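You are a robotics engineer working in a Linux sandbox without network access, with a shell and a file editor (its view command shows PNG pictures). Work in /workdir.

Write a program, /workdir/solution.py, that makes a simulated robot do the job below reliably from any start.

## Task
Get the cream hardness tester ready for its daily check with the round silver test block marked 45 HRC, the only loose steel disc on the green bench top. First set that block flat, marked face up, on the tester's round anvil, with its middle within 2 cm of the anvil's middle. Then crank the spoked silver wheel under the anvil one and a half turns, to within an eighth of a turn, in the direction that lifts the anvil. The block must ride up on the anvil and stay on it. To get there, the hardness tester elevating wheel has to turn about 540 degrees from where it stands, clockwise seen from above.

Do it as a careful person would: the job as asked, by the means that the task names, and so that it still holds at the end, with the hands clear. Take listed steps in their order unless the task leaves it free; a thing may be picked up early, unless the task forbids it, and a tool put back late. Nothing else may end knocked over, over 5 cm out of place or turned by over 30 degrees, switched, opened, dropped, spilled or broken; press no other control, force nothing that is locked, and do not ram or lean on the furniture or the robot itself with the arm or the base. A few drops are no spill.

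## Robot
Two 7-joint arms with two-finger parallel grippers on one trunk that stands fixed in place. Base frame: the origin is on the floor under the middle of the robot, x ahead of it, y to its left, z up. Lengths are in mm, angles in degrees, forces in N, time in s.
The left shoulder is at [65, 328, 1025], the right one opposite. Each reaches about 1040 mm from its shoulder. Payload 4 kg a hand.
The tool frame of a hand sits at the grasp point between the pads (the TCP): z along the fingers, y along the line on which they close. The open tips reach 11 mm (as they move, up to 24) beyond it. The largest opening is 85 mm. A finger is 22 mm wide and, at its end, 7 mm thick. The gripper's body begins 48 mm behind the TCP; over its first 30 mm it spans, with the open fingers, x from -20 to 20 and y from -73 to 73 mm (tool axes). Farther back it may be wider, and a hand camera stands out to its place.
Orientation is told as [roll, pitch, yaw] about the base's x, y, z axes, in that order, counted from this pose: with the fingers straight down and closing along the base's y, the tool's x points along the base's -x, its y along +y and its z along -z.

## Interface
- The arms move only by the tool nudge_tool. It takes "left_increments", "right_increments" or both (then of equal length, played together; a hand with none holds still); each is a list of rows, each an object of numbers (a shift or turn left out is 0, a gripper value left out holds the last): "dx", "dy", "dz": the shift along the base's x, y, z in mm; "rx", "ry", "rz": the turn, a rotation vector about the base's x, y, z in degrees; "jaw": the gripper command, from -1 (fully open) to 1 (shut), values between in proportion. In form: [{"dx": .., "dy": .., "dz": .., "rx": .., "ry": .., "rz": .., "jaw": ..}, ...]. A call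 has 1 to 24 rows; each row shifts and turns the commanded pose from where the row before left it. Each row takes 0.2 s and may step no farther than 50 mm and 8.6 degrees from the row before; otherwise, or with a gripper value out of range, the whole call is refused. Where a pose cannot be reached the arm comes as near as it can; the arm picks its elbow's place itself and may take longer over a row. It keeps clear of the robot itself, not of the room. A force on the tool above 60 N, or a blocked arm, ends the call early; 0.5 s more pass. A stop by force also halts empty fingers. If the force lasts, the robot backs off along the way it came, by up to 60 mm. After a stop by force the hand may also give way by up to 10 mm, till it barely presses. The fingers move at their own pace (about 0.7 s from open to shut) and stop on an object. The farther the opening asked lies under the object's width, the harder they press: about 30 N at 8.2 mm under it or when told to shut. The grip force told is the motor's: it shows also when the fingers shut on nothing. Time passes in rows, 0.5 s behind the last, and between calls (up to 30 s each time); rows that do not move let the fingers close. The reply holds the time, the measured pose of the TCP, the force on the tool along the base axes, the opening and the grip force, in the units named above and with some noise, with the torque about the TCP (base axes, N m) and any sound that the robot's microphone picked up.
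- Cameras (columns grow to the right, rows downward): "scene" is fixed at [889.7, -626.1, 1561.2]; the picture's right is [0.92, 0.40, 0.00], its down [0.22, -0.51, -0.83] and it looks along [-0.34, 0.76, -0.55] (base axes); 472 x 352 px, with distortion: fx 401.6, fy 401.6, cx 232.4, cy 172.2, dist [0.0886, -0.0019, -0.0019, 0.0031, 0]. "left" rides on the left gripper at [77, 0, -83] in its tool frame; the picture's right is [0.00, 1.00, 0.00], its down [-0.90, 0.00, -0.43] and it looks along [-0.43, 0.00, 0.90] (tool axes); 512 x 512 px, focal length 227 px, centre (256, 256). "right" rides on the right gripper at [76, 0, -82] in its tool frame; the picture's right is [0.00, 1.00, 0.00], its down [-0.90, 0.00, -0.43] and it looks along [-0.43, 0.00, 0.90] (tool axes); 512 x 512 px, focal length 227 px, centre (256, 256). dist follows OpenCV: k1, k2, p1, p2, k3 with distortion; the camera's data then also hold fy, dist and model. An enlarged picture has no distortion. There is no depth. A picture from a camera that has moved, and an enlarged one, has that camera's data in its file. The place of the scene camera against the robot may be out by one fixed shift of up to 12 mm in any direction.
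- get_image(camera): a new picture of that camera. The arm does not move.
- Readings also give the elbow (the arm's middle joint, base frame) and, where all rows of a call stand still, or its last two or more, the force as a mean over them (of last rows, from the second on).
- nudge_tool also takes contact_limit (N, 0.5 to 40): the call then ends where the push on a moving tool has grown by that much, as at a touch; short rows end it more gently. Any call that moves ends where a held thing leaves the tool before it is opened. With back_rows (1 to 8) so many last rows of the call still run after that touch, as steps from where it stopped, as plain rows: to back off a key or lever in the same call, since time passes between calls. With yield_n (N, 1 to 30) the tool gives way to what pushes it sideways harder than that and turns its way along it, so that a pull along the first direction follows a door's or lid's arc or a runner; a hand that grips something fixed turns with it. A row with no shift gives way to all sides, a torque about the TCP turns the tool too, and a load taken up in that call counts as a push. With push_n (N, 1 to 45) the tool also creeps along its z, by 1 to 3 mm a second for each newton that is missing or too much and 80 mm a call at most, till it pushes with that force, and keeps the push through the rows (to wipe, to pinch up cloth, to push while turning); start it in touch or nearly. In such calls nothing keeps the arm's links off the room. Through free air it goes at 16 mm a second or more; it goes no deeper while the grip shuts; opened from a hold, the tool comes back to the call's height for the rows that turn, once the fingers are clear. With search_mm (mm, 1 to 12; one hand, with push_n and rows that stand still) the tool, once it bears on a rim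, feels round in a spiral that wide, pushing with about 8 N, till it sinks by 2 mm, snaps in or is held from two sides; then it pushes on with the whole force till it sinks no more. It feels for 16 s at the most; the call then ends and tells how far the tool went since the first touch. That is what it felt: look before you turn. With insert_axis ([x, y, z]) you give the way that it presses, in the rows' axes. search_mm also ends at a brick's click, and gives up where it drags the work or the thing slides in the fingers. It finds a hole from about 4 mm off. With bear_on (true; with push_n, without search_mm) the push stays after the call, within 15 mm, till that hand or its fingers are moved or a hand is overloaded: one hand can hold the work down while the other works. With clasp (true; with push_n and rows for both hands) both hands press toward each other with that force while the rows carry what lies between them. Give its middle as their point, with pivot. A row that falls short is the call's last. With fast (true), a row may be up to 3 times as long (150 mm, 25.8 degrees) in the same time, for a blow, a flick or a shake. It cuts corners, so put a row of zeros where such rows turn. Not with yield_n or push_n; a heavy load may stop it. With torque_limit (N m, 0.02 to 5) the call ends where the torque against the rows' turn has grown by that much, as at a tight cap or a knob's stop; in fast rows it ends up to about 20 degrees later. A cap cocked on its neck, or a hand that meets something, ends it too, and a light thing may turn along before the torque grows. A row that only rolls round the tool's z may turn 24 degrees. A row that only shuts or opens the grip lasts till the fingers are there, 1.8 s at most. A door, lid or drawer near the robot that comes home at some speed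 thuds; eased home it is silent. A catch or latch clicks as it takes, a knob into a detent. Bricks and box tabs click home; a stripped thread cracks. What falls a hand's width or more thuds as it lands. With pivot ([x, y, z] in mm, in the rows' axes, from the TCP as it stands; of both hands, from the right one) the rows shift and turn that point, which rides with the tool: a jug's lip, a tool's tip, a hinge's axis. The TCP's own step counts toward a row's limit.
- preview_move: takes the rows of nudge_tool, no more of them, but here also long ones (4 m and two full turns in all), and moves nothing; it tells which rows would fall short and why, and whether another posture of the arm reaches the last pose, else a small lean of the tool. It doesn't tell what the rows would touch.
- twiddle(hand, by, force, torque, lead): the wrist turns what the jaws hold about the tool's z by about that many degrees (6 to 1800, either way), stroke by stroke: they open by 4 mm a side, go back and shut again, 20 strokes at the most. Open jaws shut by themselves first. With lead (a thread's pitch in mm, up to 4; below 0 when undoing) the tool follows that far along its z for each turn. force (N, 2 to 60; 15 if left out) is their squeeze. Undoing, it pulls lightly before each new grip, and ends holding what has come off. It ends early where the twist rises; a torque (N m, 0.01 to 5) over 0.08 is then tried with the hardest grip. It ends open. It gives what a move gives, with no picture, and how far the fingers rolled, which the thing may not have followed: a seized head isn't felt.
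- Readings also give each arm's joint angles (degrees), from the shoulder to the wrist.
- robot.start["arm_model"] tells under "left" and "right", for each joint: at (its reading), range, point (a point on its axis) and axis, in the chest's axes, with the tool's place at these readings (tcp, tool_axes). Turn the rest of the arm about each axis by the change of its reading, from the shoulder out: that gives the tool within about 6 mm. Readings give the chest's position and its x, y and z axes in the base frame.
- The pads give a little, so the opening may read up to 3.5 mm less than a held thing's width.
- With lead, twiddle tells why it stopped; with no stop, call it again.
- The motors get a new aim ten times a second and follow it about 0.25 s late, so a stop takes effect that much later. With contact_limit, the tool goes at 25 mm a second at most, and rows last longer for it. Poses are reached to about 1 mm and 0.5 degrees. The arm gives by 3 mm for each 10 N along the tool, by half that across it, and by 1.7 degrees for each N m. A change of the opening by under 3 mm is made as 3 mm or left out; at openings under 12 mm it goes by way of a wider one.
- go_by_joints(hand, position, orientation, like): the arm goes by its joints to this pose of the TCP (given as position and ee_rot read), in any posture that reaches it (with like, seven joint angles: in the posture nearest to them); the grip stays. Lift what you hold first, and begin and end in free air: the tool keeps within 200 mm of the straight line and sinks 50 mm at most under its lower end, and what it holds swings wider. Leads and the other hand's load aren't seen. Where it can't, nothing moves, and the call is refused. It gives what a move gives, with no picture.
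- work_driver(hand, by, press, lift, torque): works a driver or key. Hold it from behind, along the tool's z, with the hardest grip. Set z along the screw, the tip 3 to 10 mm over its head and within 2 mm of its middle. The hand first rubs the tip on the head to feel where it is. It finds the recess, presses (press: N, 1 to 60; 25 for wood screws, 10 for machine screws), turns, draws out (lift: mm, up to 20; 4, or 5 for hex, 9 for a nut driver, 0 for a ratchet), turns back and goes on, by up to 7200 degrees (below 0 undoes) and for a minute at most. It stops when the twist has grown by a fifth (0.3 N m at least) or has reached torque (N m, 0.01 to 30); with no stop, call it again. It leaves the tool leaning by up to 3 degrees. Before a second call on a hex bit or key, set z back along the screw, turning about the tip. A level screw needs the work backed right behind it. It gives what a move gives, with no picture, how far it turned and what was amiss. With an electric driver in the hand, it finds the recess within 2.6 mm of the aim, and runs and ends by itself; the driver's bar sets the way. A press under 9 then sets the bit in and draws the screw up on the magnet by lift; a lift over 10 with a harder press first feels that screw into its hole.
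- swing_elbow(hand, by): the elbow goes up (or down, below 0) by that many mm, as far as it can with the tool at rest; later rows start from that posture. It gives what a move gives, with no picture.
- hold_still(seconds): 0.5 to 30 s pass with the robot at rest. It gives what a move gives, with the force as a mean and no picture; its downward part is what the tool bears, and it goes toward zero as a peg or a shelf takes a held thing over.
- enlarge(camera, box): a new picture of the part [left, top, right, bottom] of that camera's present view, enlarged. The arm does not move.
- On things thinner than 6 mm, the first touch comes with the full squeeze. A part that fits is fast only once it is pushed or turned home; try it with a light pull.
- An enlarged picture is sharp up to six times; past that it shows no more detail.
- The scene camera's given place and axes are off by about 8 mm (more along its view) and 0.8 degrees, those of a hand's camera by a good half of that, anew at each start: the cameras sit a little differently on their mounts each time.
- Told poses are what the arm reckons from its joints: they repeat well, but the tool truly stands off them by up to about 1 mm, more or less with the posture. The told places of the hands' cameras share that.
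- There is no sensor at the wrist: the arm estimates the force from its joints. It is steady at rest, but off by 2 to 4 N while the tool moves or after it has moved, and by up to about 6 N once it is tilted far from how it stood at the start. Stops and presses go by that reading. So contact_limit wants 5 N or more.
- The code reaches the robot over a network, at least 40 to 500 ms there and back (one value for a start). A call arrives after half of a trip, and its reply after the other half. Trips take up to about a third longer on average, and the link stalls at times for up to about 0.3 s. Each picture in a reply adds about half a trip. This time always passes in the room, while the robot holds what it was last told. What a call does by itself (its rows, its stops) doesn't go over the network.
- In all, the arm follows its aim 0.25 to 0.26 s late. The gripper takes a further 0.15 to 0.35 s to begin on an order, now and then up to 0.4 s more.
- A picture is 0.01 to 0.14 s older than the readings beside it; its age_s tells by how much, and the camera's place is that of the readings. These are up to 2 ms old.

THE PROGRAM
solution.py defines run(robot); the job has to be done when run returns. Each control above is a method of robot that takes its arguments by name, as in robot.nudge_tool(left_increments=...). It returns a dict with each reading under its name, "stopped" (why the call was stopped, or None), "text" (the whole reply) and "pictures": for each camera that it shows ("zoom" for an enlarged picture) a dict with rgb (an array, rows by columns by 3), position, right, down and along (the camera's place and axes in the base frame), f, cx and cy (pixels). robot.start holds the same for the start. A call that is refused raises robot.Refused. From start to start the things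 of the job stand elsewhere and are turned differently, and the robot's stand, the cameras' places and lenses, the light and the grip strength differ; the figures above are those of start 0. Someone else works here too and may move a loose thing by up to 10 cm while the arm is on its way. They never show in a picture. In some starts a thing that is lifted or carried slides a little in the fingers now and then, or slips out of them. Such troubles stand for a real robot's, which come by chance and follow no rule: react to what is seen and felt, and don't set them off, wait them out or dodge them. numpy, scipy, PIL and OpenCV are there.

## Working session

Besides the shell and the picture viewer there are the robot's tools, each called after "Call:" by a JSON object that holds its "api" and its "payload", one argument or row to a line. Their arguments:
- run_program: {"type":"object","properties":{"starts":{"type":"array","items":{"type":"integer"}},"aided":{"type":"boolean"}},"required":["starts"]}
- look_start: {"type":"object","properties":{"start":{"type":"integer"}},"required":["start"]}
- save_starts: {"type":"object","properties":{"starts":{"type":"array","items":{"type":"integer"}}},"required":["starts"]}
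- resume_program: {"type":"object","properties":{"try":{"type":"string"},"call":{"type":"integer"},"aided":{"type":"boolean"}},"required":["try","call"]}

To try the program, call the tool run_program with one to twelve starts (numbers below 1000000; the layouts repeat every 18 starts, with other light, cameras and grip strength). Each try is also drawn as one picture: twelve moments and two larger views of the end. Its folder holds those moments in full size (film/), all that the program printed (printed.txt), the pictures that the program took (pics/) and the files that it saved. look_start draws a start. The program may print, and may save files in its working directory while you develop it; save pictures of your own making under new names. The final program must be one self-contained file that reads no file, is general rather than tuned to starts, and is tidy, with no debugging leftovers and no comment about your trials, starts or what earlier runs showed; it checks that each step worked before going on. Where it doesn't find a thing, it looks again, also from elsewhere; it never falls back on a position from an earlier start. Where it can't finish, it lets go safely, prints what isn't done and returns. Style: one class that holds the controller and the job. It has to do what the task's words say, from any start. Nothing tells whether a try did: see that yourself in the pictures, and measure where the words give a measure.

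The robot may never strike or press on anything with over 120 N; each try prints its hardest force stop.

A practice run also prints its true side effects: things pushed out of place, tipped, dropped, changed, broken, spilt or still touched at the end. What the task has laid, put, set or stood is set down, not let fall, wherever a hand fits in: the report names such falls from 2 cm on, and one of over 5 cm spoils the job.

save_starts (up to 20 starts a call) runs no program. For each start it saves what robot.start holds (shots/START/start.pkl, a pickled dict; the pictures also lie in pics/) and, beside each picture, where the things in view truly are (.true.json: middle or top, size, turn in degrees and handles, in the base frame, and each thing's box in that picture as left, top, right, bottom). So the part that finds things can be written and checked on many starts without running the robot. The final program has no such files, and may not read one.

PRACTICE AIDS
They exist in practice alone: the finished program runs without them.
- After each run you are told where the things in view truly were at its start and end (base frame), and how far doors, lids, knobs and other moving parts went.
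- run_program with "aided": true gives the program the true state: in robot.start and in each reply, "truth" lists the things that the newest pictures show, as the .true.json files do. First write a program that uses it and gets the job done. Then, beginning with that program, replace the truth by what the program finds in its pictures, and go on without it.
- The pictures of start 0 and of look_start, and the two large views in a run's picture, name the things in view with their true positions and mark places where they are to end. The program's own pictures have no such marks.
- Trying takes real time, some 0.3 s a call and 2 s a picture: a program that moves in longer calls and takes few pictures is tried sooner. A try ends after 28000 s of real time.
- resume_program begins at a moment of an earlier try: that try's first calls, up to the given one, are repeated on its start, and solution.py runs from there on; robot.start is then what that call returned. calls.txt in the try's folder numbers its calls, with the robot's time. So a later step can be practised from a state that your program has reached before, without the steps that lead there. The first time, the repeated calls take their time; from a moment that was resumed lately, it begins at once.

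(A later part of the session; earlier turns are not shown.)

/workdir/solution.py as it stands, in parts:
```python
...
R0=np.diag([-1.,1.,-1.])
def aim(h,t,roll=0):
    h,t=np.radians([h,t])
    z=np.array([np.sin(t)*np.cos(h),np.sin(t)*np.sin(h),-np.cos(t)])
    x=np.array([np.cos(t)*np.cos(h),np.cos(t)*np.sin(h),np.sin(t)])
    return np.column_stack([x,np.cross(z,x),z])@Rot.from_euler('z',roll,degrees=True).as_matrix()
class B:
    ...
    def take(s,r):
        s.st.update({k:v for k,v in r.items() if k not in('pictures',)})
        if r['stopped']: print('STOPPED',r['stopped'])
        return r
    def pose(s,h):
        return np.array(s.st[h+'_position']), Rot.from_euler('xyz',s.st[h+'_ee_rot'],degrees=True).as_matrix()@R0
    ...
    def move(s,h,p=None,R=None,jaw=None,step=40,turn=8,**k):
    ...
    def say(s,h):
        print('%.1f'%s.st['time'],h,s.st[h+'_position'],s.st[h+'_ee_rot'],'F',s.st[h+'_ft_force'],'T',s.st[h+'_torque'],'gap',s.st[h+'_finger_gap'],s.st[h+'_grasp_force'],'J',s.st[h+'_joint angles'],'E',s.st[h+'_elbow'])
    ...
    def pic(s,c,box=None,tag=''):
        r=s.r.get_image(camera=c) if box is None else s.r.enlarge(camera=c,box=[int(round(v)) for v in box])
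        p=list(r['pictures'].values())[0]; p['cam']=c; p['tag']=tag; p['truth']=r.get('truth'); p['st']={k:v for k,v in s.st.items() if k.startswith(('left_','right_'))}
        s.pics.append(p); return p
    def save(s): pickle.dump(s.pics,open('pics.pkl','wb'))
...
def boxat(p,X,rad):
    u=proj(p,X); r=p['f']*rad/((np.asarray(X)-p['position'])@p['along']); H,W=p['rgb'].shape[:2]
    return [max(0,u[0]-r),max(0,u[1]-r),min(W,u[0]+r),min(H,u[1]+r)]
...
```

View /workdir/view/m.png

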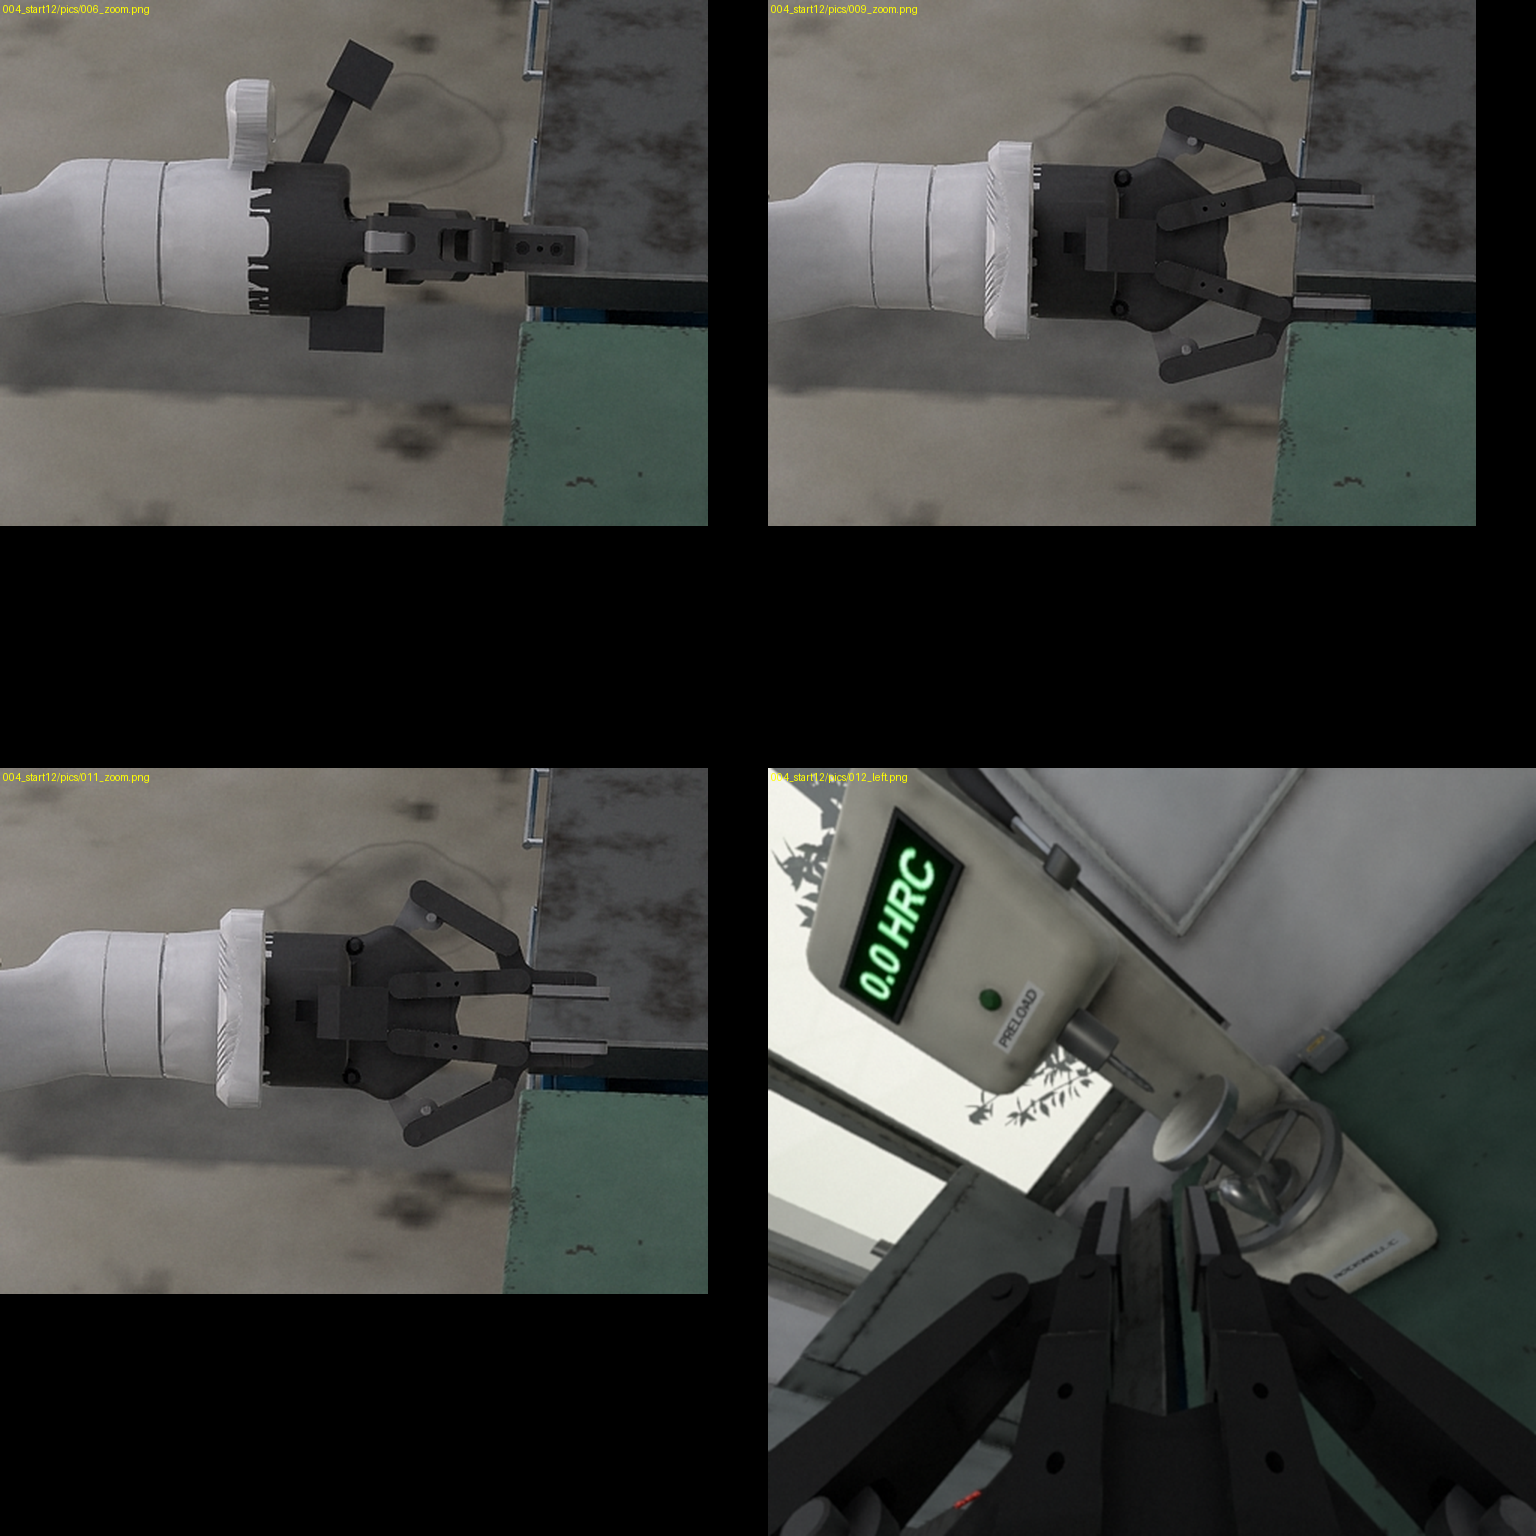

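```bash
cd /workdir; cat >> lib.txt <<'EOF'
def euler(R): return [float(v) for v in Rot.from_matrix(R@R0.T).as_euler('xyz',degrees=True)]
from scipy.optimize import least_squares
def mfk(S,h,q):
    m=S['arm_model'][h]; R=np.eye(3); t=np.zeros(3)
    for a,p,ax,qq in zip(m['at'],m['point'],m['axis'],q):
        ax=np.array(ax)/np.linalg.norm(ax); p=np.array(p)
        Q=Rot.from_rotvec(ax*np.radians(qq-a)).as_matrix()
        t=t+R@(p-Q@p); R=R@Q
    return R@np.array(m['tcp'])+t+np.array(S['chest position']), R@np.array(m['tool_axes']).T
def mik(S,h,p,R,like):
    lo,hi=np.array(S['arm_model'][h]['range']).T; like=np.array(like,float)
    def f(q):
        a,b=mfk(S,h,q); return np.r_[a-p,Rot.from_matrix(b@R.T).as_rotvec()*300,0.01*(q-like)*[1,.3,2,.3,.3,.3,.3]]
    r=least_squares(f,np.clip(like,lo+1,hi-1),bounds=(lo,hi)); return r.x
def gj(b,h,p,R,like):
    q=mik(b.r.start,h,np.array(p,float),R,like); print('like',q.round(1))
    b.take(b.r.go_by_joints(hand=h,position=[float(v) for v in p],orientation=euler(R),like=[float(v) for v in q])); b.say(h)
def truth(pics,name):
    for p in pics[::-1]:
        T=p.get('truth') or []
        if isinstance(T,dict): T=sum([v if isinstance(v,list) else v.get('things',[]) for v in T.values()],[])
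        for t in T:
            if t['name']==name: return t
EOF
cat lib.txt > solution.py; cat >> solution.py <<'EOF'
def run(robot):
    b=B(robot); L='left'
    try: job(b,robot,L)
    finally: b.save()
def job(b,robot,L):
    A=np.array(truth([robot.start],'hardness tester anvil')['top'])
    gj(b,'right',[480,-330,1230],aim(45,75),[-10,10,0,120,0,-40,0])
    gj(b,L,[500,100,1200],aim(-10,80),[25,15,0,128,0,-58,0])
    p=b.pic(L,tag='survey'); pr=b.pic('right',tag='survey')
    K=np.array(truth(b.pics,'test block')['centre'])
    h=np.degrees(np.arctan2(K[1]-328,K[0]-65))+15
    R=aim(h,68); fw=np.array([np.cos(np.radians(h)),np.sin(np.radians(h)),0])
    G=K+[0,0,4]
    b.move(L,G-100*fw+[0,0,110],R)
    p=b.pic(L,tag='pre')
    K=np.array(truth(b.pics,'test block')['centre']); G=K+[0,0,4]; print('block',K)
    b.move(L,G-60*fw+[0,0,20],R)
    b.move(L,G,R,step=15)
    p=b.pic(L,tag='at')
    b.rows(L,[{'jaw':1}]); b.say(L)
    p=b.pic(L,tag='held')
    b.move(L,G+[0,0,30],R,step=15)
    p=b.pic(L,tag='lifted'); print(truth(b.pics,'test block'))
    h=-15; R=aim(h,68); fw=np.array([np.cos(np.radians(h)),np.sin(np.radians(h)),0])
    P=A+[0,0,22]
    b.move(L,(P-190*fw)*[1,1,0]+[0,0,G[2]+30],R,step=25)
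    b.move(L,P-190*fw+[0,0,20],R,step=30)
    p=b.pic(L,tag='high'); print(truth(b.pics,'test block'))
    b.move(L,P-45*fw+[0,0,12],R,step=25)
    p=b.pic(L,tag='edge'); b.pic('right',boxat(pr,A+[-40,0,70],150))
    r=b.rows(L,[{'dz':-1}]*24,contact_limit=6); print(r['text'])
    z=b.pose(L)[0][2]
    b.move(L,(P-45*fw)*[1,1,0]+[0,0,z+4],R,step=5)
    b.move(L,P*[1,1,0]+[0,0,z+4],R,step=8)
    p=b.pic(L,tag='in'); b.pic('right',boxat(pr,A+[-40,0,70],150)); print(truth(b.pics,'test block'))
    r=b.rows(L,[{'dz':-.7}]*16,contact_limit=6); b.say(L)
    b.rows(L,[{'jaw':-1}]); b.say(L)
    b.move(L,b.pose(L)[0]-60*fw+[0,0,3],R,step=15)
    b.move(L,P-190*fw,R)
    p=b.pic(L,tag='placed'); print(truth(b.pics,'test block'))
    C=A*[1,1,0]+[0,0,992]
    def grip(a,back):
        R=aim(-a,63,90); d=np.array([np.cos(np.radians(a)),-np.sin(np.radians(a)),0])
        return C-98*d-R[:,2]*8-back*d,R
    p0,R=grip(0,100); b.move(L,p0+[0,0,60],R,jaw=0.05)
    done=0
    for k in range(3):
        a0=-25; a1=35
        b.move(L,*grip(a0,70))
        b.pic(L,tag='wheel')
        b.move(L,*grip(a0,0),step=15)
        b.rows(L,[{'jaw':1}]); b.say(L)
        if k==0: b.pic('right',boxat(pr,C,180))
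        for s0,s1 in [(a0,5),(5,a1)]:
            rows=[]
            aa=np.linspace(s0,s1,7)
            for u,v in zip(aa,aa[1:]):
                d=grip(v,0)[0]-grip(u,0)[0]; rows.append(dict(dx=float(d[0]),dy=float(d[1]),rz=float(u-v)))
            r=b.rows(L,rows); b.say(L); print(grip(s1,0)[0])
        b.rows(L,[{'jaw':0.05}]); b.say(L)
        b.move(L,*grip(a1,70),step=20)
        b.pic('right',boxat(pr,C,180)); print(truth(b.pics,'hardness tester elevating wheel'))
        b.move(L,*grip(5,70))
EOF
```

```text
(no output)
```

Call:
{"api": "run_program", "payload": {
  "starts": [12],
  "aided": true
}}

```text
start 12: the program ran to its end; ended at 102 s after 61 calls; force stops 2, the hardest at 66 N; side effects: none; picture: runs/005_start12/film.png
truly, at the start (base frame, mm): test block middle [754.0, -124.0, 868.0], turned -88.0 degrees; hardness tester anvil top [880.0, 150.0, 1110.0], turned -90.0 degrees; hardness tester elevating wheel middle [875.0, 150.0, 991.0], turned to -0.0 degrees (shut 0.0, open 720.0)
truly, at the end (base frame, mm): test block middle [698.0, 198.0, 868.0], turned -88.0 degrees; hardness tester anvil top [880.0, 150.0, 1113.0], turned -90.0 degrees; hardness tester elevating wheel middle [885.0, 151.0, 991.0], turned to 165.5 degrees (shut 0.0, open 720.0); hardness tester anvil middle [880.0, 150.0, 1080.0], slid to 3.2 (shut 0.0, open 14.0); hardness tester indenter middle [880.0, 150.0, 1199.0], slid to -0.0 (shut 0.0, open 4.0); testing bench blocks drawer middle [744.0, 70.0, 667.0], slid to 0.0 (shut 0.0, open 360.0); ground die middle [870.0, -202.0, 868.0], turned -90.0 degrees
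truly, parts that move: hardness tester elevating wheel turns from 0 (shut) to 720 (open) degrees: -0 at the start, -0 to 165.5 on the way, 165.5 at the end; hardness tester indenter slides from 0 (shut) to 4 (open) mm: -0 at the start, -0 to -0 on the way, -0 at the end; hardness tester anvil slides from 0 (shut) to 14 (open) mm: -0 at the start, -0 to 3.2 on the way, 3.2 at the end; testing bench blocks drawer slides from 0 (shut) to 360 (open) mm: 0 at the start, 0 to 0 on the way, 0 at the end; testing bench anvils drawer slides from 0 (shut) to 360 (open) mm: 0 at the start, 0 to 0 on the way, 0 at the end; hardness tester load lever turns from 0 (shut) to 70 (open) degrees: -0 at the start, -0 to -0 on the way, -0 at the end
 996.5] [-62.8, -0.6, 53.2] F [-0.3, -0.3, -2.8] T [-0.28, -0.53, 0.01] gap 40.8 0.1 J [-36.1, 56.8, -61.1, 89.7, 58.6, 3.6, 85.1] E [336.9, 543.0, 1260.1]
86.1 left [741.4, 258.8, 994.7] [-62.9, 0.5, 56.9] F [0.0, -0.9, 0.8] T [-0.09, -0.08, 0.04] gap 40.8 0.0 J [-44.1, 50.8, -57.7, 100.3, 57.3, -4.3, 82.5] E [286.0, 561.0, 1294.9]
{'name': 'hardness tester elevating wheel', 'centre': [882.0, 155.0, 991.0], 'handles': [[912.0, 242.0, 1042.0]], 'moves': 'turns', 'axis': [0.0, 0.0, -1.0], 'pivot': [880.0, 150.0, 950.0], 'now': 109.1, 'shut_open': [0.0, 720.0]}
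88.4 left [706.0, 164.6, 996.0] [-63.2, 0.1, 84.9] F [-2.2, -1.2, 0.1] T [-0.03, -0.28, 0.32] gap 40.8 0.1 J [34.1, 30.6, 18.9, 114.2, -15.6, -25.6, 89.9] E [242.1, 213.1, 1386.1]
90.5 left [721.7, 77.1, 996.1] [-63.1, 0.0, 115.3] F [-3.1, -0.6, -0.6] T [-0.01, -0.64, 0.03] gap 40.8 0.0 J [77.6, 77.7, 94.7, 82.2, -49.5, 38.2, 57.4] E [160.1, -69.8, 1109.1]
92.2 left [784.7, 104.3, 994.7] [-62.9, -0.1, 114.8] F [-3.4, -0.7, -1.7] T [-0.08, -0.79, 0.12] gap 40.8 0.1 J [68.3, 77.4, 92.5, 74.5, -51.6, 37.0, 59.8] E [222.9, -48.2, 1110.9]
93.6 left [784.3, 104.8, 995.2] [-63.1, -0.3, 114.7] F [-2.3, -0.3, 2.2] T [-0.15, -0.55, 0.08] gap 24.0 27.9 J [68.4, 77.4, 92.5, 74.8, -51.6, 36.7, 60.0] E [222.8, -49.1, 1110.9]
95.6 left [774.7, 155.9, 995.3] [-63.5, 0.2, 84.6] F [0.5, -2.4, -1.7] T [-0.21, -1.0, 0.11] gap 24.0 27.9 J [29.5, 36.8, 16.7, 101.3, -14.3, -19.4, 89.7] E [283.0, 210.0, 1360.9]
[775.27199178 159.16251347 995.631924  ]
97.4 left [790.5, 206.2, 995.4] [-62.9, 0.2, 54.5] F [-5.3, -1.4, -0.7] T [-0.32, -0.41, 0.02] gap 24.0 27.3 J [-35.3, 55.7, -58.5, 89.8, 42.8, 1.6, 98.2] E [336.0, 536.1, 1267.1]
[793.88414113 210.29897354 995.631924  ]
98.5 left [793.3, 209.7, 994.4] [-63.0, 0.2, 54.9] F [-1.2, -1.9, -1.9] T [-0.19, -0.4, 0.23] gap 40.5 0.0 J [-35.3, 55.6, -58.0, 89.6, 42.8, 1.3, 98.1] E [336.0, 536.1, 1267.1]
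100.1 left [736.3, 251.0, 995.8] [-63.0, 0.2, 55.0] F [-0.7, 0.3, 1.1] T [0.03, -0.11, -0.02] gap 40.5 0.0 J [-45.7, 53.0, -61.8, 100.3, 44.4, -1.6, 98.7] E [286.0, 574.0, 1282.1]
{'name': 'hardness tester elevating wheel', 'centre': [885.0, 151.0, 991.0], 'handles': [[975.0, 174.0, 1042.0]], 'moves': 'turns', 'axis': [0.0, 0.0, -1.0], 'pivot': [880.0, 150.0, 950.0], 'now': 165.5, 'shut_open': [0.0, 720.0]}
102.1 left [706.1, 165.2, 996.5] [-62.9, -0.4, 84.6] F [-2.7, -0.1, 0.4] T [-0.14, -0.28, 0.08] gap 40.5 0.1 J [26.3, 29.8, 8.1, 113.8, -24.0, -26.8, 102.0] E [250.9, 242.0, 1389.1]
```

```bash
cd /workdir; cut -c1-230 runs/005_start12/printed.txt | grep -v '^right_\|^chest' | head -75
```

```text
like [  74.1  -53.4   62.5  115.1  175.   -31.4 -127.1]
14.0 right [479.8, -329.8, 1230.0] [0.5, 75.2, -134.6] F [2.3, 3.4, 3.1] T [-0.16, 0.39, 0.09] gap 85.2 0.0 J [72.0, -50.6, 64.6, 115.5, 166.1, -31.7, -118.5] E [-31.0, -638.1, 1295.9]
like [ 45.6  -3.1  -5.5 130.6 -64.3 -45.9  46.4]
22.9 left [499.9, 99.8, 1199.8] [0.4, 80.2, 170.3] F [-1.6, 0.3, -1.4] T [-0.24, -0.5, 0.01] gap 85.2 0.0 J [44.9, -3.0, -6.1, 130.8, -63.7, -45.9, 45.7] E [47.0, 349.9, 1444.9]
25.7 left [659.2, -92.4, 981.9] [-0.1, 68.0, 161.6] F [-2.2, -1.4, -1.1] T [-0.19, -0.53, 0.34] gap 85.2 0.0 J [41.9, 40.6, -5.2, 101.5, -46.2, -38.7, 31.6] E [267.1, 151.1, 1345.0]
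block [ 754. -124.  868.]
27.0 left [696.9, -105.7, 892.6] [-0.1, 68.1, 161.6] F [-1.4, -1.5, -0.1] T [-0.14, -0.36, 0.32] gap 85.2 0.1 J [38.7, 53.8, -7.4, 94.9, -38.1, -43.8, 25.8] E [328.0, 121.9, 1273.9]
28.6 left [754.3, -124.4, 871.8] [-0.1, 68.0, 161.6] F [-2.3, -0.4, 0.4] T [-0.24, -0.31, 0.2] gap 85.2 0.1 J [37.7, 60.2, -5.3, 82.0, -39.0, -36.9, 28.9] E [352.1, 110.9, 1234.0]
30.6 left [754.0, -124.2, 872.3] [-0.1, 68.0, 161.6] F [-1.5, -0.5, 0.1] T [-0.24, -0.31, 0.17] gap 55.3 27.9 J [37.7, 60.1, -5.3, 82.1, -39.0, -36.8, 28.9] E [351.9, 110.8, 1235.1]
32.5 left [754.4, -123.5, 902.1] [-0.1, 67.9, 161.6] F [-1.9, 0.2, -7.4] T [-0.25, -0.41, 0.06] gap 55.3 27.2 J [38.3, 56.8, -4.2, 82.4, -41.8, -34.1, 31.3] E [340.0, 115.9, 1255.1]
{'name': 'test block', 'centre': [754.0, -124.0, 898.0], 'size': [56.0, 55.0, 36.0], 'yaw': -88.0, 'tilt': 0, 'foot_top_z': [880.0, 916.0]}
36.0 left [696.5, 198.3, 902.4] [0.1, 67.9, 165.3] F [-1.9, 1.4, -6.7] T [-0.23, -0.41, -0.13] gap 55.3 27.7 J [1.7, 45.1, -10.2, 122.5, 3.3, -54.5, 6.9] E [356.9, 327.0, 1322.2]
STOPPED stopped in row 4 (left hand): the held thing left the tool; the commanded pose is now the measured one
37.3 left [697.4, 198.5, 1001.2] [-0.1, 68.1, 165.2] F [-2.3, -1.7, -1.6] T [-0.18, -0.64, 0.19] gap 29.2 2.2 J [0.5, 30.6, -11.6, 120.3, 2.8, -38.2, 4.9] E [273.0, 333.8, 1387.9]
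{'name': 'test block', 'centre': [698.0, 198.0, 868.0], 'size': [56.0, 55.0, 36.0], 'yaw': -88.0, 'tilt': 0, 'foot_top_z': [850.0, 886.0]}
STOPPED stopped in row 9 (left hand): the arm was blocked (hand on something outside); the commanded pose is now the measured one
40.1 left [795.6, 172.8, 1106.5] [0.2, 58.2, 165.1] F [-4.9, 2.5, -1.1] T [-0.21, -0.27, -0.26] gap 0.0 22.7 J [4.4, 29.1, -9.1, 84.6, 0.2, 8.6, 4.8] E [264.0, 320.1, 1392.9]
STOPPED stopped in row 7 (left hand): the force on the tool changed by as much as was asked; the commanded pose now lies on the row's line, as far along as the tool got
time: 42.4
left_position: [795.4, 172.7, 1104.4]
left_ee_rot: [0.3, 58.6, 165.2]
left_ft_force: [-1.9, 0.8, -0.9]
left_torque: [-0.1, -0.04, -0.09]
left_finger_gap: 0.0
left_grasp_force: 22.2
left_joint angles: [4.3, 29.1, -9.3, 85.3, 0.2, 7.4, 4.8]
left_elbow: [264.0, 320.1, 1392.9]
left joints allow a turn about the tool's z of: [230.0, -240.0]
stops so far: 1
stopped in row 7 (left hand): the force on the tool changed by as much as was asked; the commanded pose now lies on the row's line, as far along as the tool got
STOPPED stopped in row 8 (left hand): the force on the tool passed its limit at 64 N (the readings are from after the stop); the commanded pose is now the measured one
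44.7 left [795.3, 172.5, 1104.2] [0.1, 61.7, 164.9] F [-9.6, 1.0, 1.1] T [-0.2, -0.57, 0.11] gap 0.0 22.2 J [3.4, 29.1, -10.4, 88.5, 0.5, 1.2, 5.1] E [263.9, 323.0, 1392.8]
STOPPED stopped in row 5 (left hand): the force on the tool passed its limit at 66 N (the readings are from after the stop); the commanded pose is now the measured one
46.5 left [795.1, 171.8, 1104.2] [-0.2, 61.5, 164.2] F [-8.2, -0.3, 1.0] T [-0.12, -0.4, 0.22] gap 0.0 22.6 J [2.7, 29.2, -11.3, 88.2, 0.9, 1.8, 5.5] E [264.1, 325.8, 1393.1]
{'name': 'test block', 'centre': [698.0, 198.0, 868.0], 'size': [56.0, 55.0, 36.0], 'yaw': -88.0, 'tilt': 0, 'foot_top_z': [850.0, 886.0]}
51.3 left [794.9, 173.1, 1091.0] [-0.2, 61.4, 164.3] F [-3.6, -1.4, -0.8] T [-0.13, -0.55, 0.42] gap 0.0 22.7 J [2.7, 30.0, -11.2, 89.5, 1.0, -0.2, 5.5] E [268.9, 325.9, 1390.0]
52.9 left [794.9, 173.1, 1090.8] [-0.2, 61.4, 164.3] F [-3.6, -1.4, -0.8] T [-0.12, -0.56, 0.42] gap 85.2 0.2 J [2.7, 30.0, -11.2, 89.5, 1.0, -0.2, 5.5] E [268.9, 325.9, 1390.0]
55.3 left [736.6, 188.3, 1093.3] [0.1, 68.0, 165.2] F [-2.3, -1.0, -0.8] T [-0.15, -0.49, 0.21] gap 85.2 0.0 J [-1.1, 24.0, -14.4, 106.7, 1.6, -17.9, 4.9] E [230.1, 338.9, 1410.0]
56.4 left [696.4, 198.8, 1131.6] [0.1, 68.0, 165.2] F [-2.6, -2.0, 0.5] T [-0.04, -0.4, 0.44] gap 85.2 0.1 J [-5.8, 16.1, -18.3, 110.3, 4.0, -13.5, 1.9] E [174.1, 347.1, 1430.0]
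{'name': 'test block', 'centre': [698.0, 198.0, 868.0], 'size': [56.0, 55.0, 36.0], 'yaw': -88.0, 'tilt': 0, 'foot_top_z': [850.0, 886.0]}
59.3 left [674.7, 151.4, 1056.7] [-62.9, 0.0, 89.9] F [-1.0, -1.0, 0.4] T [-0.12, -0.28, 0.17] gap 40.8 0.0 J [68.0, 30.0, 57.5, 113.5, -2.2, -10.4, 63.6] E [148.2, 133.0, 1386.1]
60.7 left [721.4, 75.5, 995.6] [-62.9, 0.1, 115.1] F [-2.6, -1.0, -1.3] T [0.04, -0.64, 0.08] gap 40.8 0.1 J [76.7, 67.5, 79.2, 82.1, -21.4, 30.0, 38.2] E [159.9, -48.1, 1179.9]
62.6 left [784.4, 104.8, 995.3] [-62.9, 0.0, 115.1] F [-3.1, -1.9, 0.5] T [-0.05, -0.5, 0.31] gap 40.8 0.1 J [67.0, 68.2, 76.7, 74.2, -23.4, 29.5, 41.7] E [222.9, -28.0, 1174.8]
64.0 left [785.3, 105.5, 997.0] [-63.2, -0.6, 114.9] F [0.3, -2.1, 3.7] T [0.17, -0.15, 0.41] gap 21.9 27.4 J [67.0, 68.3, 76.9, 74.2, -23.1, 29.4, 42.0] E [222.9, -28.0, 1174.8]
65.9 left [775.0, 155.1, 997.4] [-63.6, 0.0, 84.4] F [2.1, -2.0, 1.0] T [-0.2, -0.34, 0.0] gap 21.9 27.9 J [37.8, 38.4, 29.7, 101.4, 2.8, -18.4, 67.7] E [272.0, 173.0, 1352.0]
[775.27199178 159.16251347 995.631924  ]
68.0 left [791.0, 205.9, 997.3] [-63.5, 0.2, 54.4] F [-4.1, -1.5, 1.2] T [-0.61, -0.49, -0.01] gap 21.9 27.9 J [-15.9, 42.3, -19.0, 90.7, 82.6, -25.8, 38.6] E [328.9, 413.0, 1336.8]
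[793.88414113 210.29897354 995.631924  ]
69.2 left [793.9, 209.2, 995.2] [-63.1, -0.3, 55.0] F [-1.5, 1.3, -1.2] T [-0.4, -0.43, -0.05] gap 40.5 0.1 J [-15.7, 42.4, -18.7, 90.5, 82.5, -25.1, 38.7] E [330.1, 412.2, 1337.0]
70.6 left [736.4, 251.3, 996.3] [-62.8, -0.1, 55.2] F [-0.4, 0.6, -1.5] T [-0.19, -0.39, -0.09] gap 40.5 0.1 J [-22.1, 37.0, -18.1, 101.3, 78.9, -30.7, 45.7] E [291.0, 430.0, 1361.9]
{'name': 'hardness tester elevating wheel', 'centre': [877.0, 154.0, 991.0], 'handles': [[827.0, 232.0, 1042.0]], 'moves': 'turns', 'axis': [0.0, 0.0, -1.0], 'pivot': [880.0, 150.0, 950.0], 'now': 56.9, 'shut_open': [0.0, 720.0]}
73.6 left [705.8, 166.1, 994.7] [-62.9, 0.0, 84.9] F [-1.5, -1.1, -0.3] T [-0.07, -0.35, 0.23] gap 40.5 0.0 J [39.8, 31.7, 27.1, 114.4, -8.3, -24.5, 80.1] E [235.2, 192.0, 1381.1]
75.6 left [720.5, 75.3, 995.7] [-63.3, 0.1, 114.9] F [-1.9, -1.7, 0.5] T [-0.08, -0.35, 0.26] gap 40.5 0.0 J [77.7, 71.3, 85.0, 82.6, -32.9, 31.7, 46.6] E [156.2, -59.1, 1154.1]
77.3 left [784.6, 105.7, 996.0] [-62.8, -0.1, 115.0] F [-1.3, -1.4, 0.4] T [-0.1, -0.32, 0.34] gap 40.5 0.1 J [67.5, 70.5, 81.2, 74.4, -32.4, 31.0, 48.2] E [222.1, -34.0, 1159.0]
79.2 left [784.8, 106.1, 996.0] [-63.0, -0.7, 114.7] F [-1.4, -2.1, 0.5] T [0.29, -0.42, 0.18] gap 24.0 27.2 J [67.6, 70.6, 81.2, 74.5, -32.1, 30.8, 48.6] E [221.8, -34.9, 1159.0]
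81.0 left [775.2, 152.8, 996.2] [-63.2, -1.1, 83.8] F [-0.5, -7.4, -1.0] T [0.62, -0.97, -0.1] gap 22.8 27.7 J [34.8, 37.6, 24.6, 101.1, -4.3, -18.0, 78.1] E [276.0, 187.0, 1356.0]
[775.27199178 159.16251347 995.631924  ]
83.0 left [788.2, 202.1, 996.4] [-62.7, -0.7, 53.4] F [-7.3, -5.8, -0.6] T [0.15, -0.63, -0.6] gap 22.4 27.9 J [-35.8, 56.5, -60.4, 89.7, 58.4, 3.2, 84.8] E [337.1, 540.1, 1262.0]
[793.88414113 210.29897354 995.631924  ]
84.6 left [788.2, 201.9, 996.5] [-62.8, -0.6, 53.2] F [-0.3, -0.3, -2.8] T [-0.28, -0.53, 0.01] gap 40.8 0.1 J [-36.1, 56.8, -61.1, 89.7, 58.6, 3.6, 85.1] E [336.9, 543.0, 1260.1]
86.1 left [741.4, 258.8, 994.7] [-62.9, 0.5, 56.9] F [0.0, -0.9, 0.8] T [-0.09, -0.08, 0.04] gap 40.8 0.0 J [-44.1, 50.8, -57.7, 100.3, 57.3, -4.3, 82.5] E [286.0, 561.0, 1294.9]
{'name': 'hardness tester elevating wheel', 'centre': [882.0, 155.0, 991.0], 'handles': [[912.0, 242.0, 1042.0]], 'moves': 'turns', 'axis': [0.0, 0.0, -1.0], 'pivot': [880.0, 150.0, 950.0], 'now': 109.1, 'shut_open': [0.0, 720.0]}
88.4 left [706.0, 164.6, 996.0] [-63.2, 0.1, 84.9] F [-2.2, -1.2, 0.1] T [-0.03, -0.28, 0.32] gap 40.8 0.1 J [34.1, 30.6, 18.9, 114.2, -15.6, -25.6, 89.9] E [242.1, 213.1, 1386.1]
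90.5 left [721.7, 77.1, 996.1] [-63.1, 0.0, 115.3] F [-3.1, -0.6, -0.6] T [-0.01, -0.64, 0.03] gap 40.8 0.0 J [77.6, 77.7, 94.7, 82.2, -49.5, 38.2, 57.4] E [160.1, -69.8, 1109.1]
92.2 left [784.7, 104.3, 994.7] [-62.9, -0.1, 114.8] F [-3.4, -0.7, -1.7] T [-0.08, -0.79, 0.12] gap 40.8 0.1 J [68.3, 77.4, 92.5, 74.5, -51.6, 37.0, 59.8] E [222.9, -48.2, 1110.9]
93.6 left [784.3, 104.8, 995.2] [-63.1, -0.3, 114.7] F [-2.3, -0.3, 2.2] T [-0.15, -0.55, 0.08] gap 24.0 27.9 J [68.4, 77.4, 92.5, 74.8, -51.6, 36.7, 60.0] E [222.8, -49.1, 1110.9]
95.6 left [774.7, 155.9, 995.3] [-63.5, 0.2, 84.6] F [0.5, -2.4, -1.7] T [-0.21, -1.0, 0.11] gap 24.0 27.9 J [29.5, 36.8, 16.7, 101.3, -14.3, -19.4, 89.7] E [283.0, 210.0, 1360.9]
[775.27199178 159.16251347 995.631924  ]
97.4 left [790.5, 206.2, 995.4] [-62.9, 0.2, 54.5] F [-5.3, -1.4, -0.7] T [-0.32, -0.41, 0.02] gap 24.0 27.3 J [-35.3, 55.7, -58.5, 89.8, 42.8, 1.6, 98.2] E [336.0, 536.1, 1267.1]
[793.88414113 210.29897354 995.631924  ]
98.5 left [793.3, 209.7, 994.4] [-63.0, 0.2, 54.9] F [-1.2, -1.9, -1.9] T [-0.19, -0.4, 0.23] gap 40.5 0.0 J [-35.3, 55.6, -58.0, 89.6, 42.8, 1.3, 98.1] E [336.0, 536.1, 1267.1]
100.1 left [736.3, 251.0, 995.8] [-63.0, 0.2, 55.0] F [-0.7, 0.3, 1.1] T [0.03, -0.11, -0.02] gap 40.5 0.0 J [-45.7, 53.0, -61.8, 100.3, 44.4, -1.6, 98.7] E [286.0, 574.0, 1282.1]
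{'name': 'hardness tester elevating wheel', 'centre': [885.0, 151.0, 991.0], 'handles': [[975.0, 174.0, 1042.0]], 'moves': 'turns', 'axis': [0.0, 0.0, -1.0], 'pivot': [880.0, 150.0, 950.0], 'now': 165.5, 'shut_open': [0.0, 720.0]}
102.1 left [706.1, 165.2, 996.5] [-62.9, -0.4, 84.6] F [-2.7, -0.1, 0.4] T [-0.14, -0.28, 0.08] gap 40.5 0.1 J [26.3, 29.8, 8.1, 113.8, -24.0, -26.8, 102.0] E [250.9, 242.0, 1389.1]
```

View /workdir/runs/005_start12/film.png

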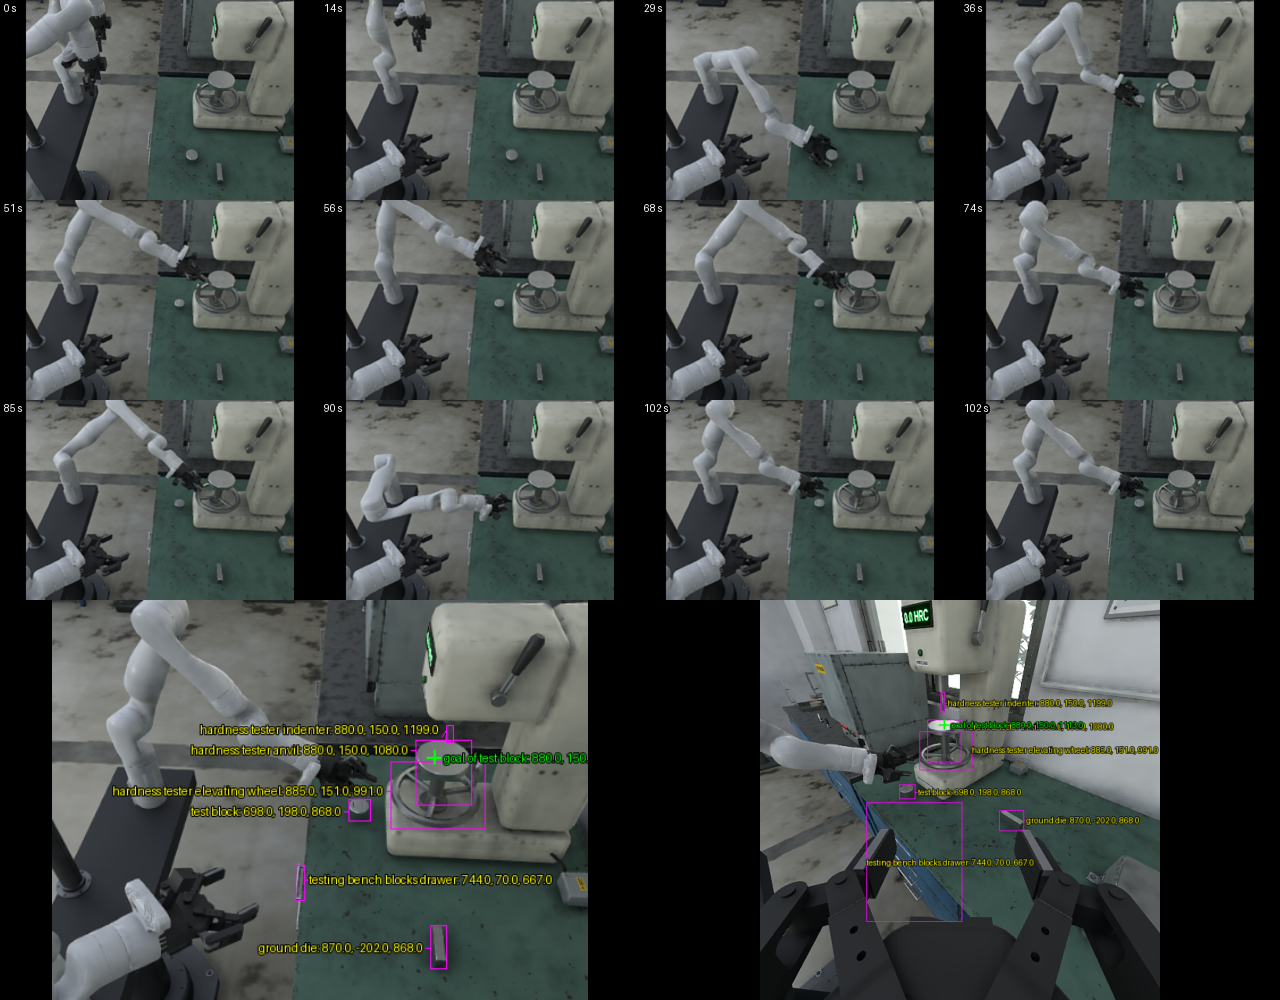

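```bash
cd /workdir; cat lib.txt > solution.py; cat >> solution.py <<'EOF'
class Lost(Exception): pass
def run(robot):
    b=B(robot); b.say=lambda h:None
    try: job(b,robot,'left')
    finally: b.save()
def fwd(h): return np.array([np.cos(np.radians(h)),np.sin(np.radians(h)),0])
CAM=np.array([77,0,-83.])
def campose(b,h):
    p,R=b.pose(h)
    return dict(position=p+R@CAM,right=R[:,1],down=R@[-.902,0,-.432],along=R@[-.432,0,.902],f=227.4,cx=256,cy=256,rgb=np.zeros((512,512)))
def zoom(b,h,X,rad,tag): return b.pic(h,boxat(campose(b,h),X,rad),tag=tag)
def job(b,robot,L):
    A=np.array(truth([robot.start],'hardness tester anvil')['top'])
    say=lambda: B.say(b,L)
    gj(b,'right',[560,-380,1240],aim(45,55),[20,20,0,100,90,80,-45]); B.say(b,'right')
    gj(b,L,[500,100,1200],aim(-10,60),[25,5,0,120,0,-30,0]); say()
    b.pic(L,tag='survey'); b.pic('right',tag='survey')
    zoom(b,'right',A-[0,0,50],150,'obs')
    for h,t,roll,dist,z in [(30,82,0,250,20),(0,75,90,170,60),(-30,82,0,250,20)]:
        b.move(L,A-dist*fwd(h)+[0,0,z],aim(h,t,roll)); say()
        zoom(b,L,A-[0,0,10],170,'cal')
    def blk(tag):
        t=truth(b.pics,'test block'); print(tag,'%.1f'%b.st['time'],t['centre'],t['yaw'],t['tilt'],'tcp',b.st['left_position'],b.st['left_finger_gap'],b.st['left_ft_force'],b.st['left_ee_rot']); return np.array(t['centre'])
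    def mv(*a,**k):
        r=b.move(L,*a,**k)
        if r['stopped']: raise Lost()
    for attempt in range(4):
      try:
        b.pic('right',tag='find')
        K=blk('find')
        h=np.degrees(np.arctan2(K[1]-328,K[0]-65))+15
        R=aim(h,68); fw=fwd(h); G=K+[0,0,4]
        b.move(L,G-110*fw+[0,0,100],R,jaw=-1)
        b.pic(L,tag='pre')
        K=blk('pre'); G=K+[0,0,4]
        b.move(L,G-75*fw+[0,0,20],R)
        zoom(b,L,K,70,'near')
        K=blk('near'); G=K+[0,0,4]
        b.move(L,G,R,step=15)
        b.rows(L,[{'jaw':1}])
        zoom(b,L,b.pose(L)[0],55,'held'); blk('held')
        mv(G+[0,0,30],R,step=10)
        h=-15; R=aim(h,68); fw=fwd(h)
        P=A+[0,0,22]
        mv((P-190*fw)*[1,1,0]+[0,0,G[2]+30],R,step=20)
        zoom(b,L,b.pose(L)[0],55,'low'); blk('low')
        mv(P-190*fw+[0,0,20],R,step=20)
        zoom(b,L,b.pose(L)[0],55,'high'); blk('high')
        mv(P-45*fw+[0,0,12],R,step=20)
        zoom(b,L,b.pose(L)[0],55,'edge'); blk('edge')
        r=b.rows(L,[{'dz':-1}]*24,contact_limit=6); say()
        z=b.pose(L)[0][2]
        mv((P-45*fw)*[1,1,0]+[0,0,z+4],R,step=5)
        mv(P*[1,1,0]+[0,0,z+4],R,step=8)
        zoom(b,L,b.pose(L)[0],55,'in'); zoom(b,'right',A+[-40,0,70],150,'side'); blk('in')
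        r=b.rows(L,[{'dz':-.7}]*16,contact_limit=6); say()
        b.rows(L,[{'jaw':-1}])
        b.move(L,b.pose(L)[0]-60*fw+[0,0,3],R,step=15)
        b.move(L,P-190*fw,R)
        zoom(b,L,A+[0,0,20],90,'placed'); blk('placed')
        break
      except Lost:
        b.pic('right',tag='lost'); blk('LOST')
        p,R=b.pose(L); b.move(L,p-80*fw,R,jaw=-1)
EOF
```

```text
(no output)
```

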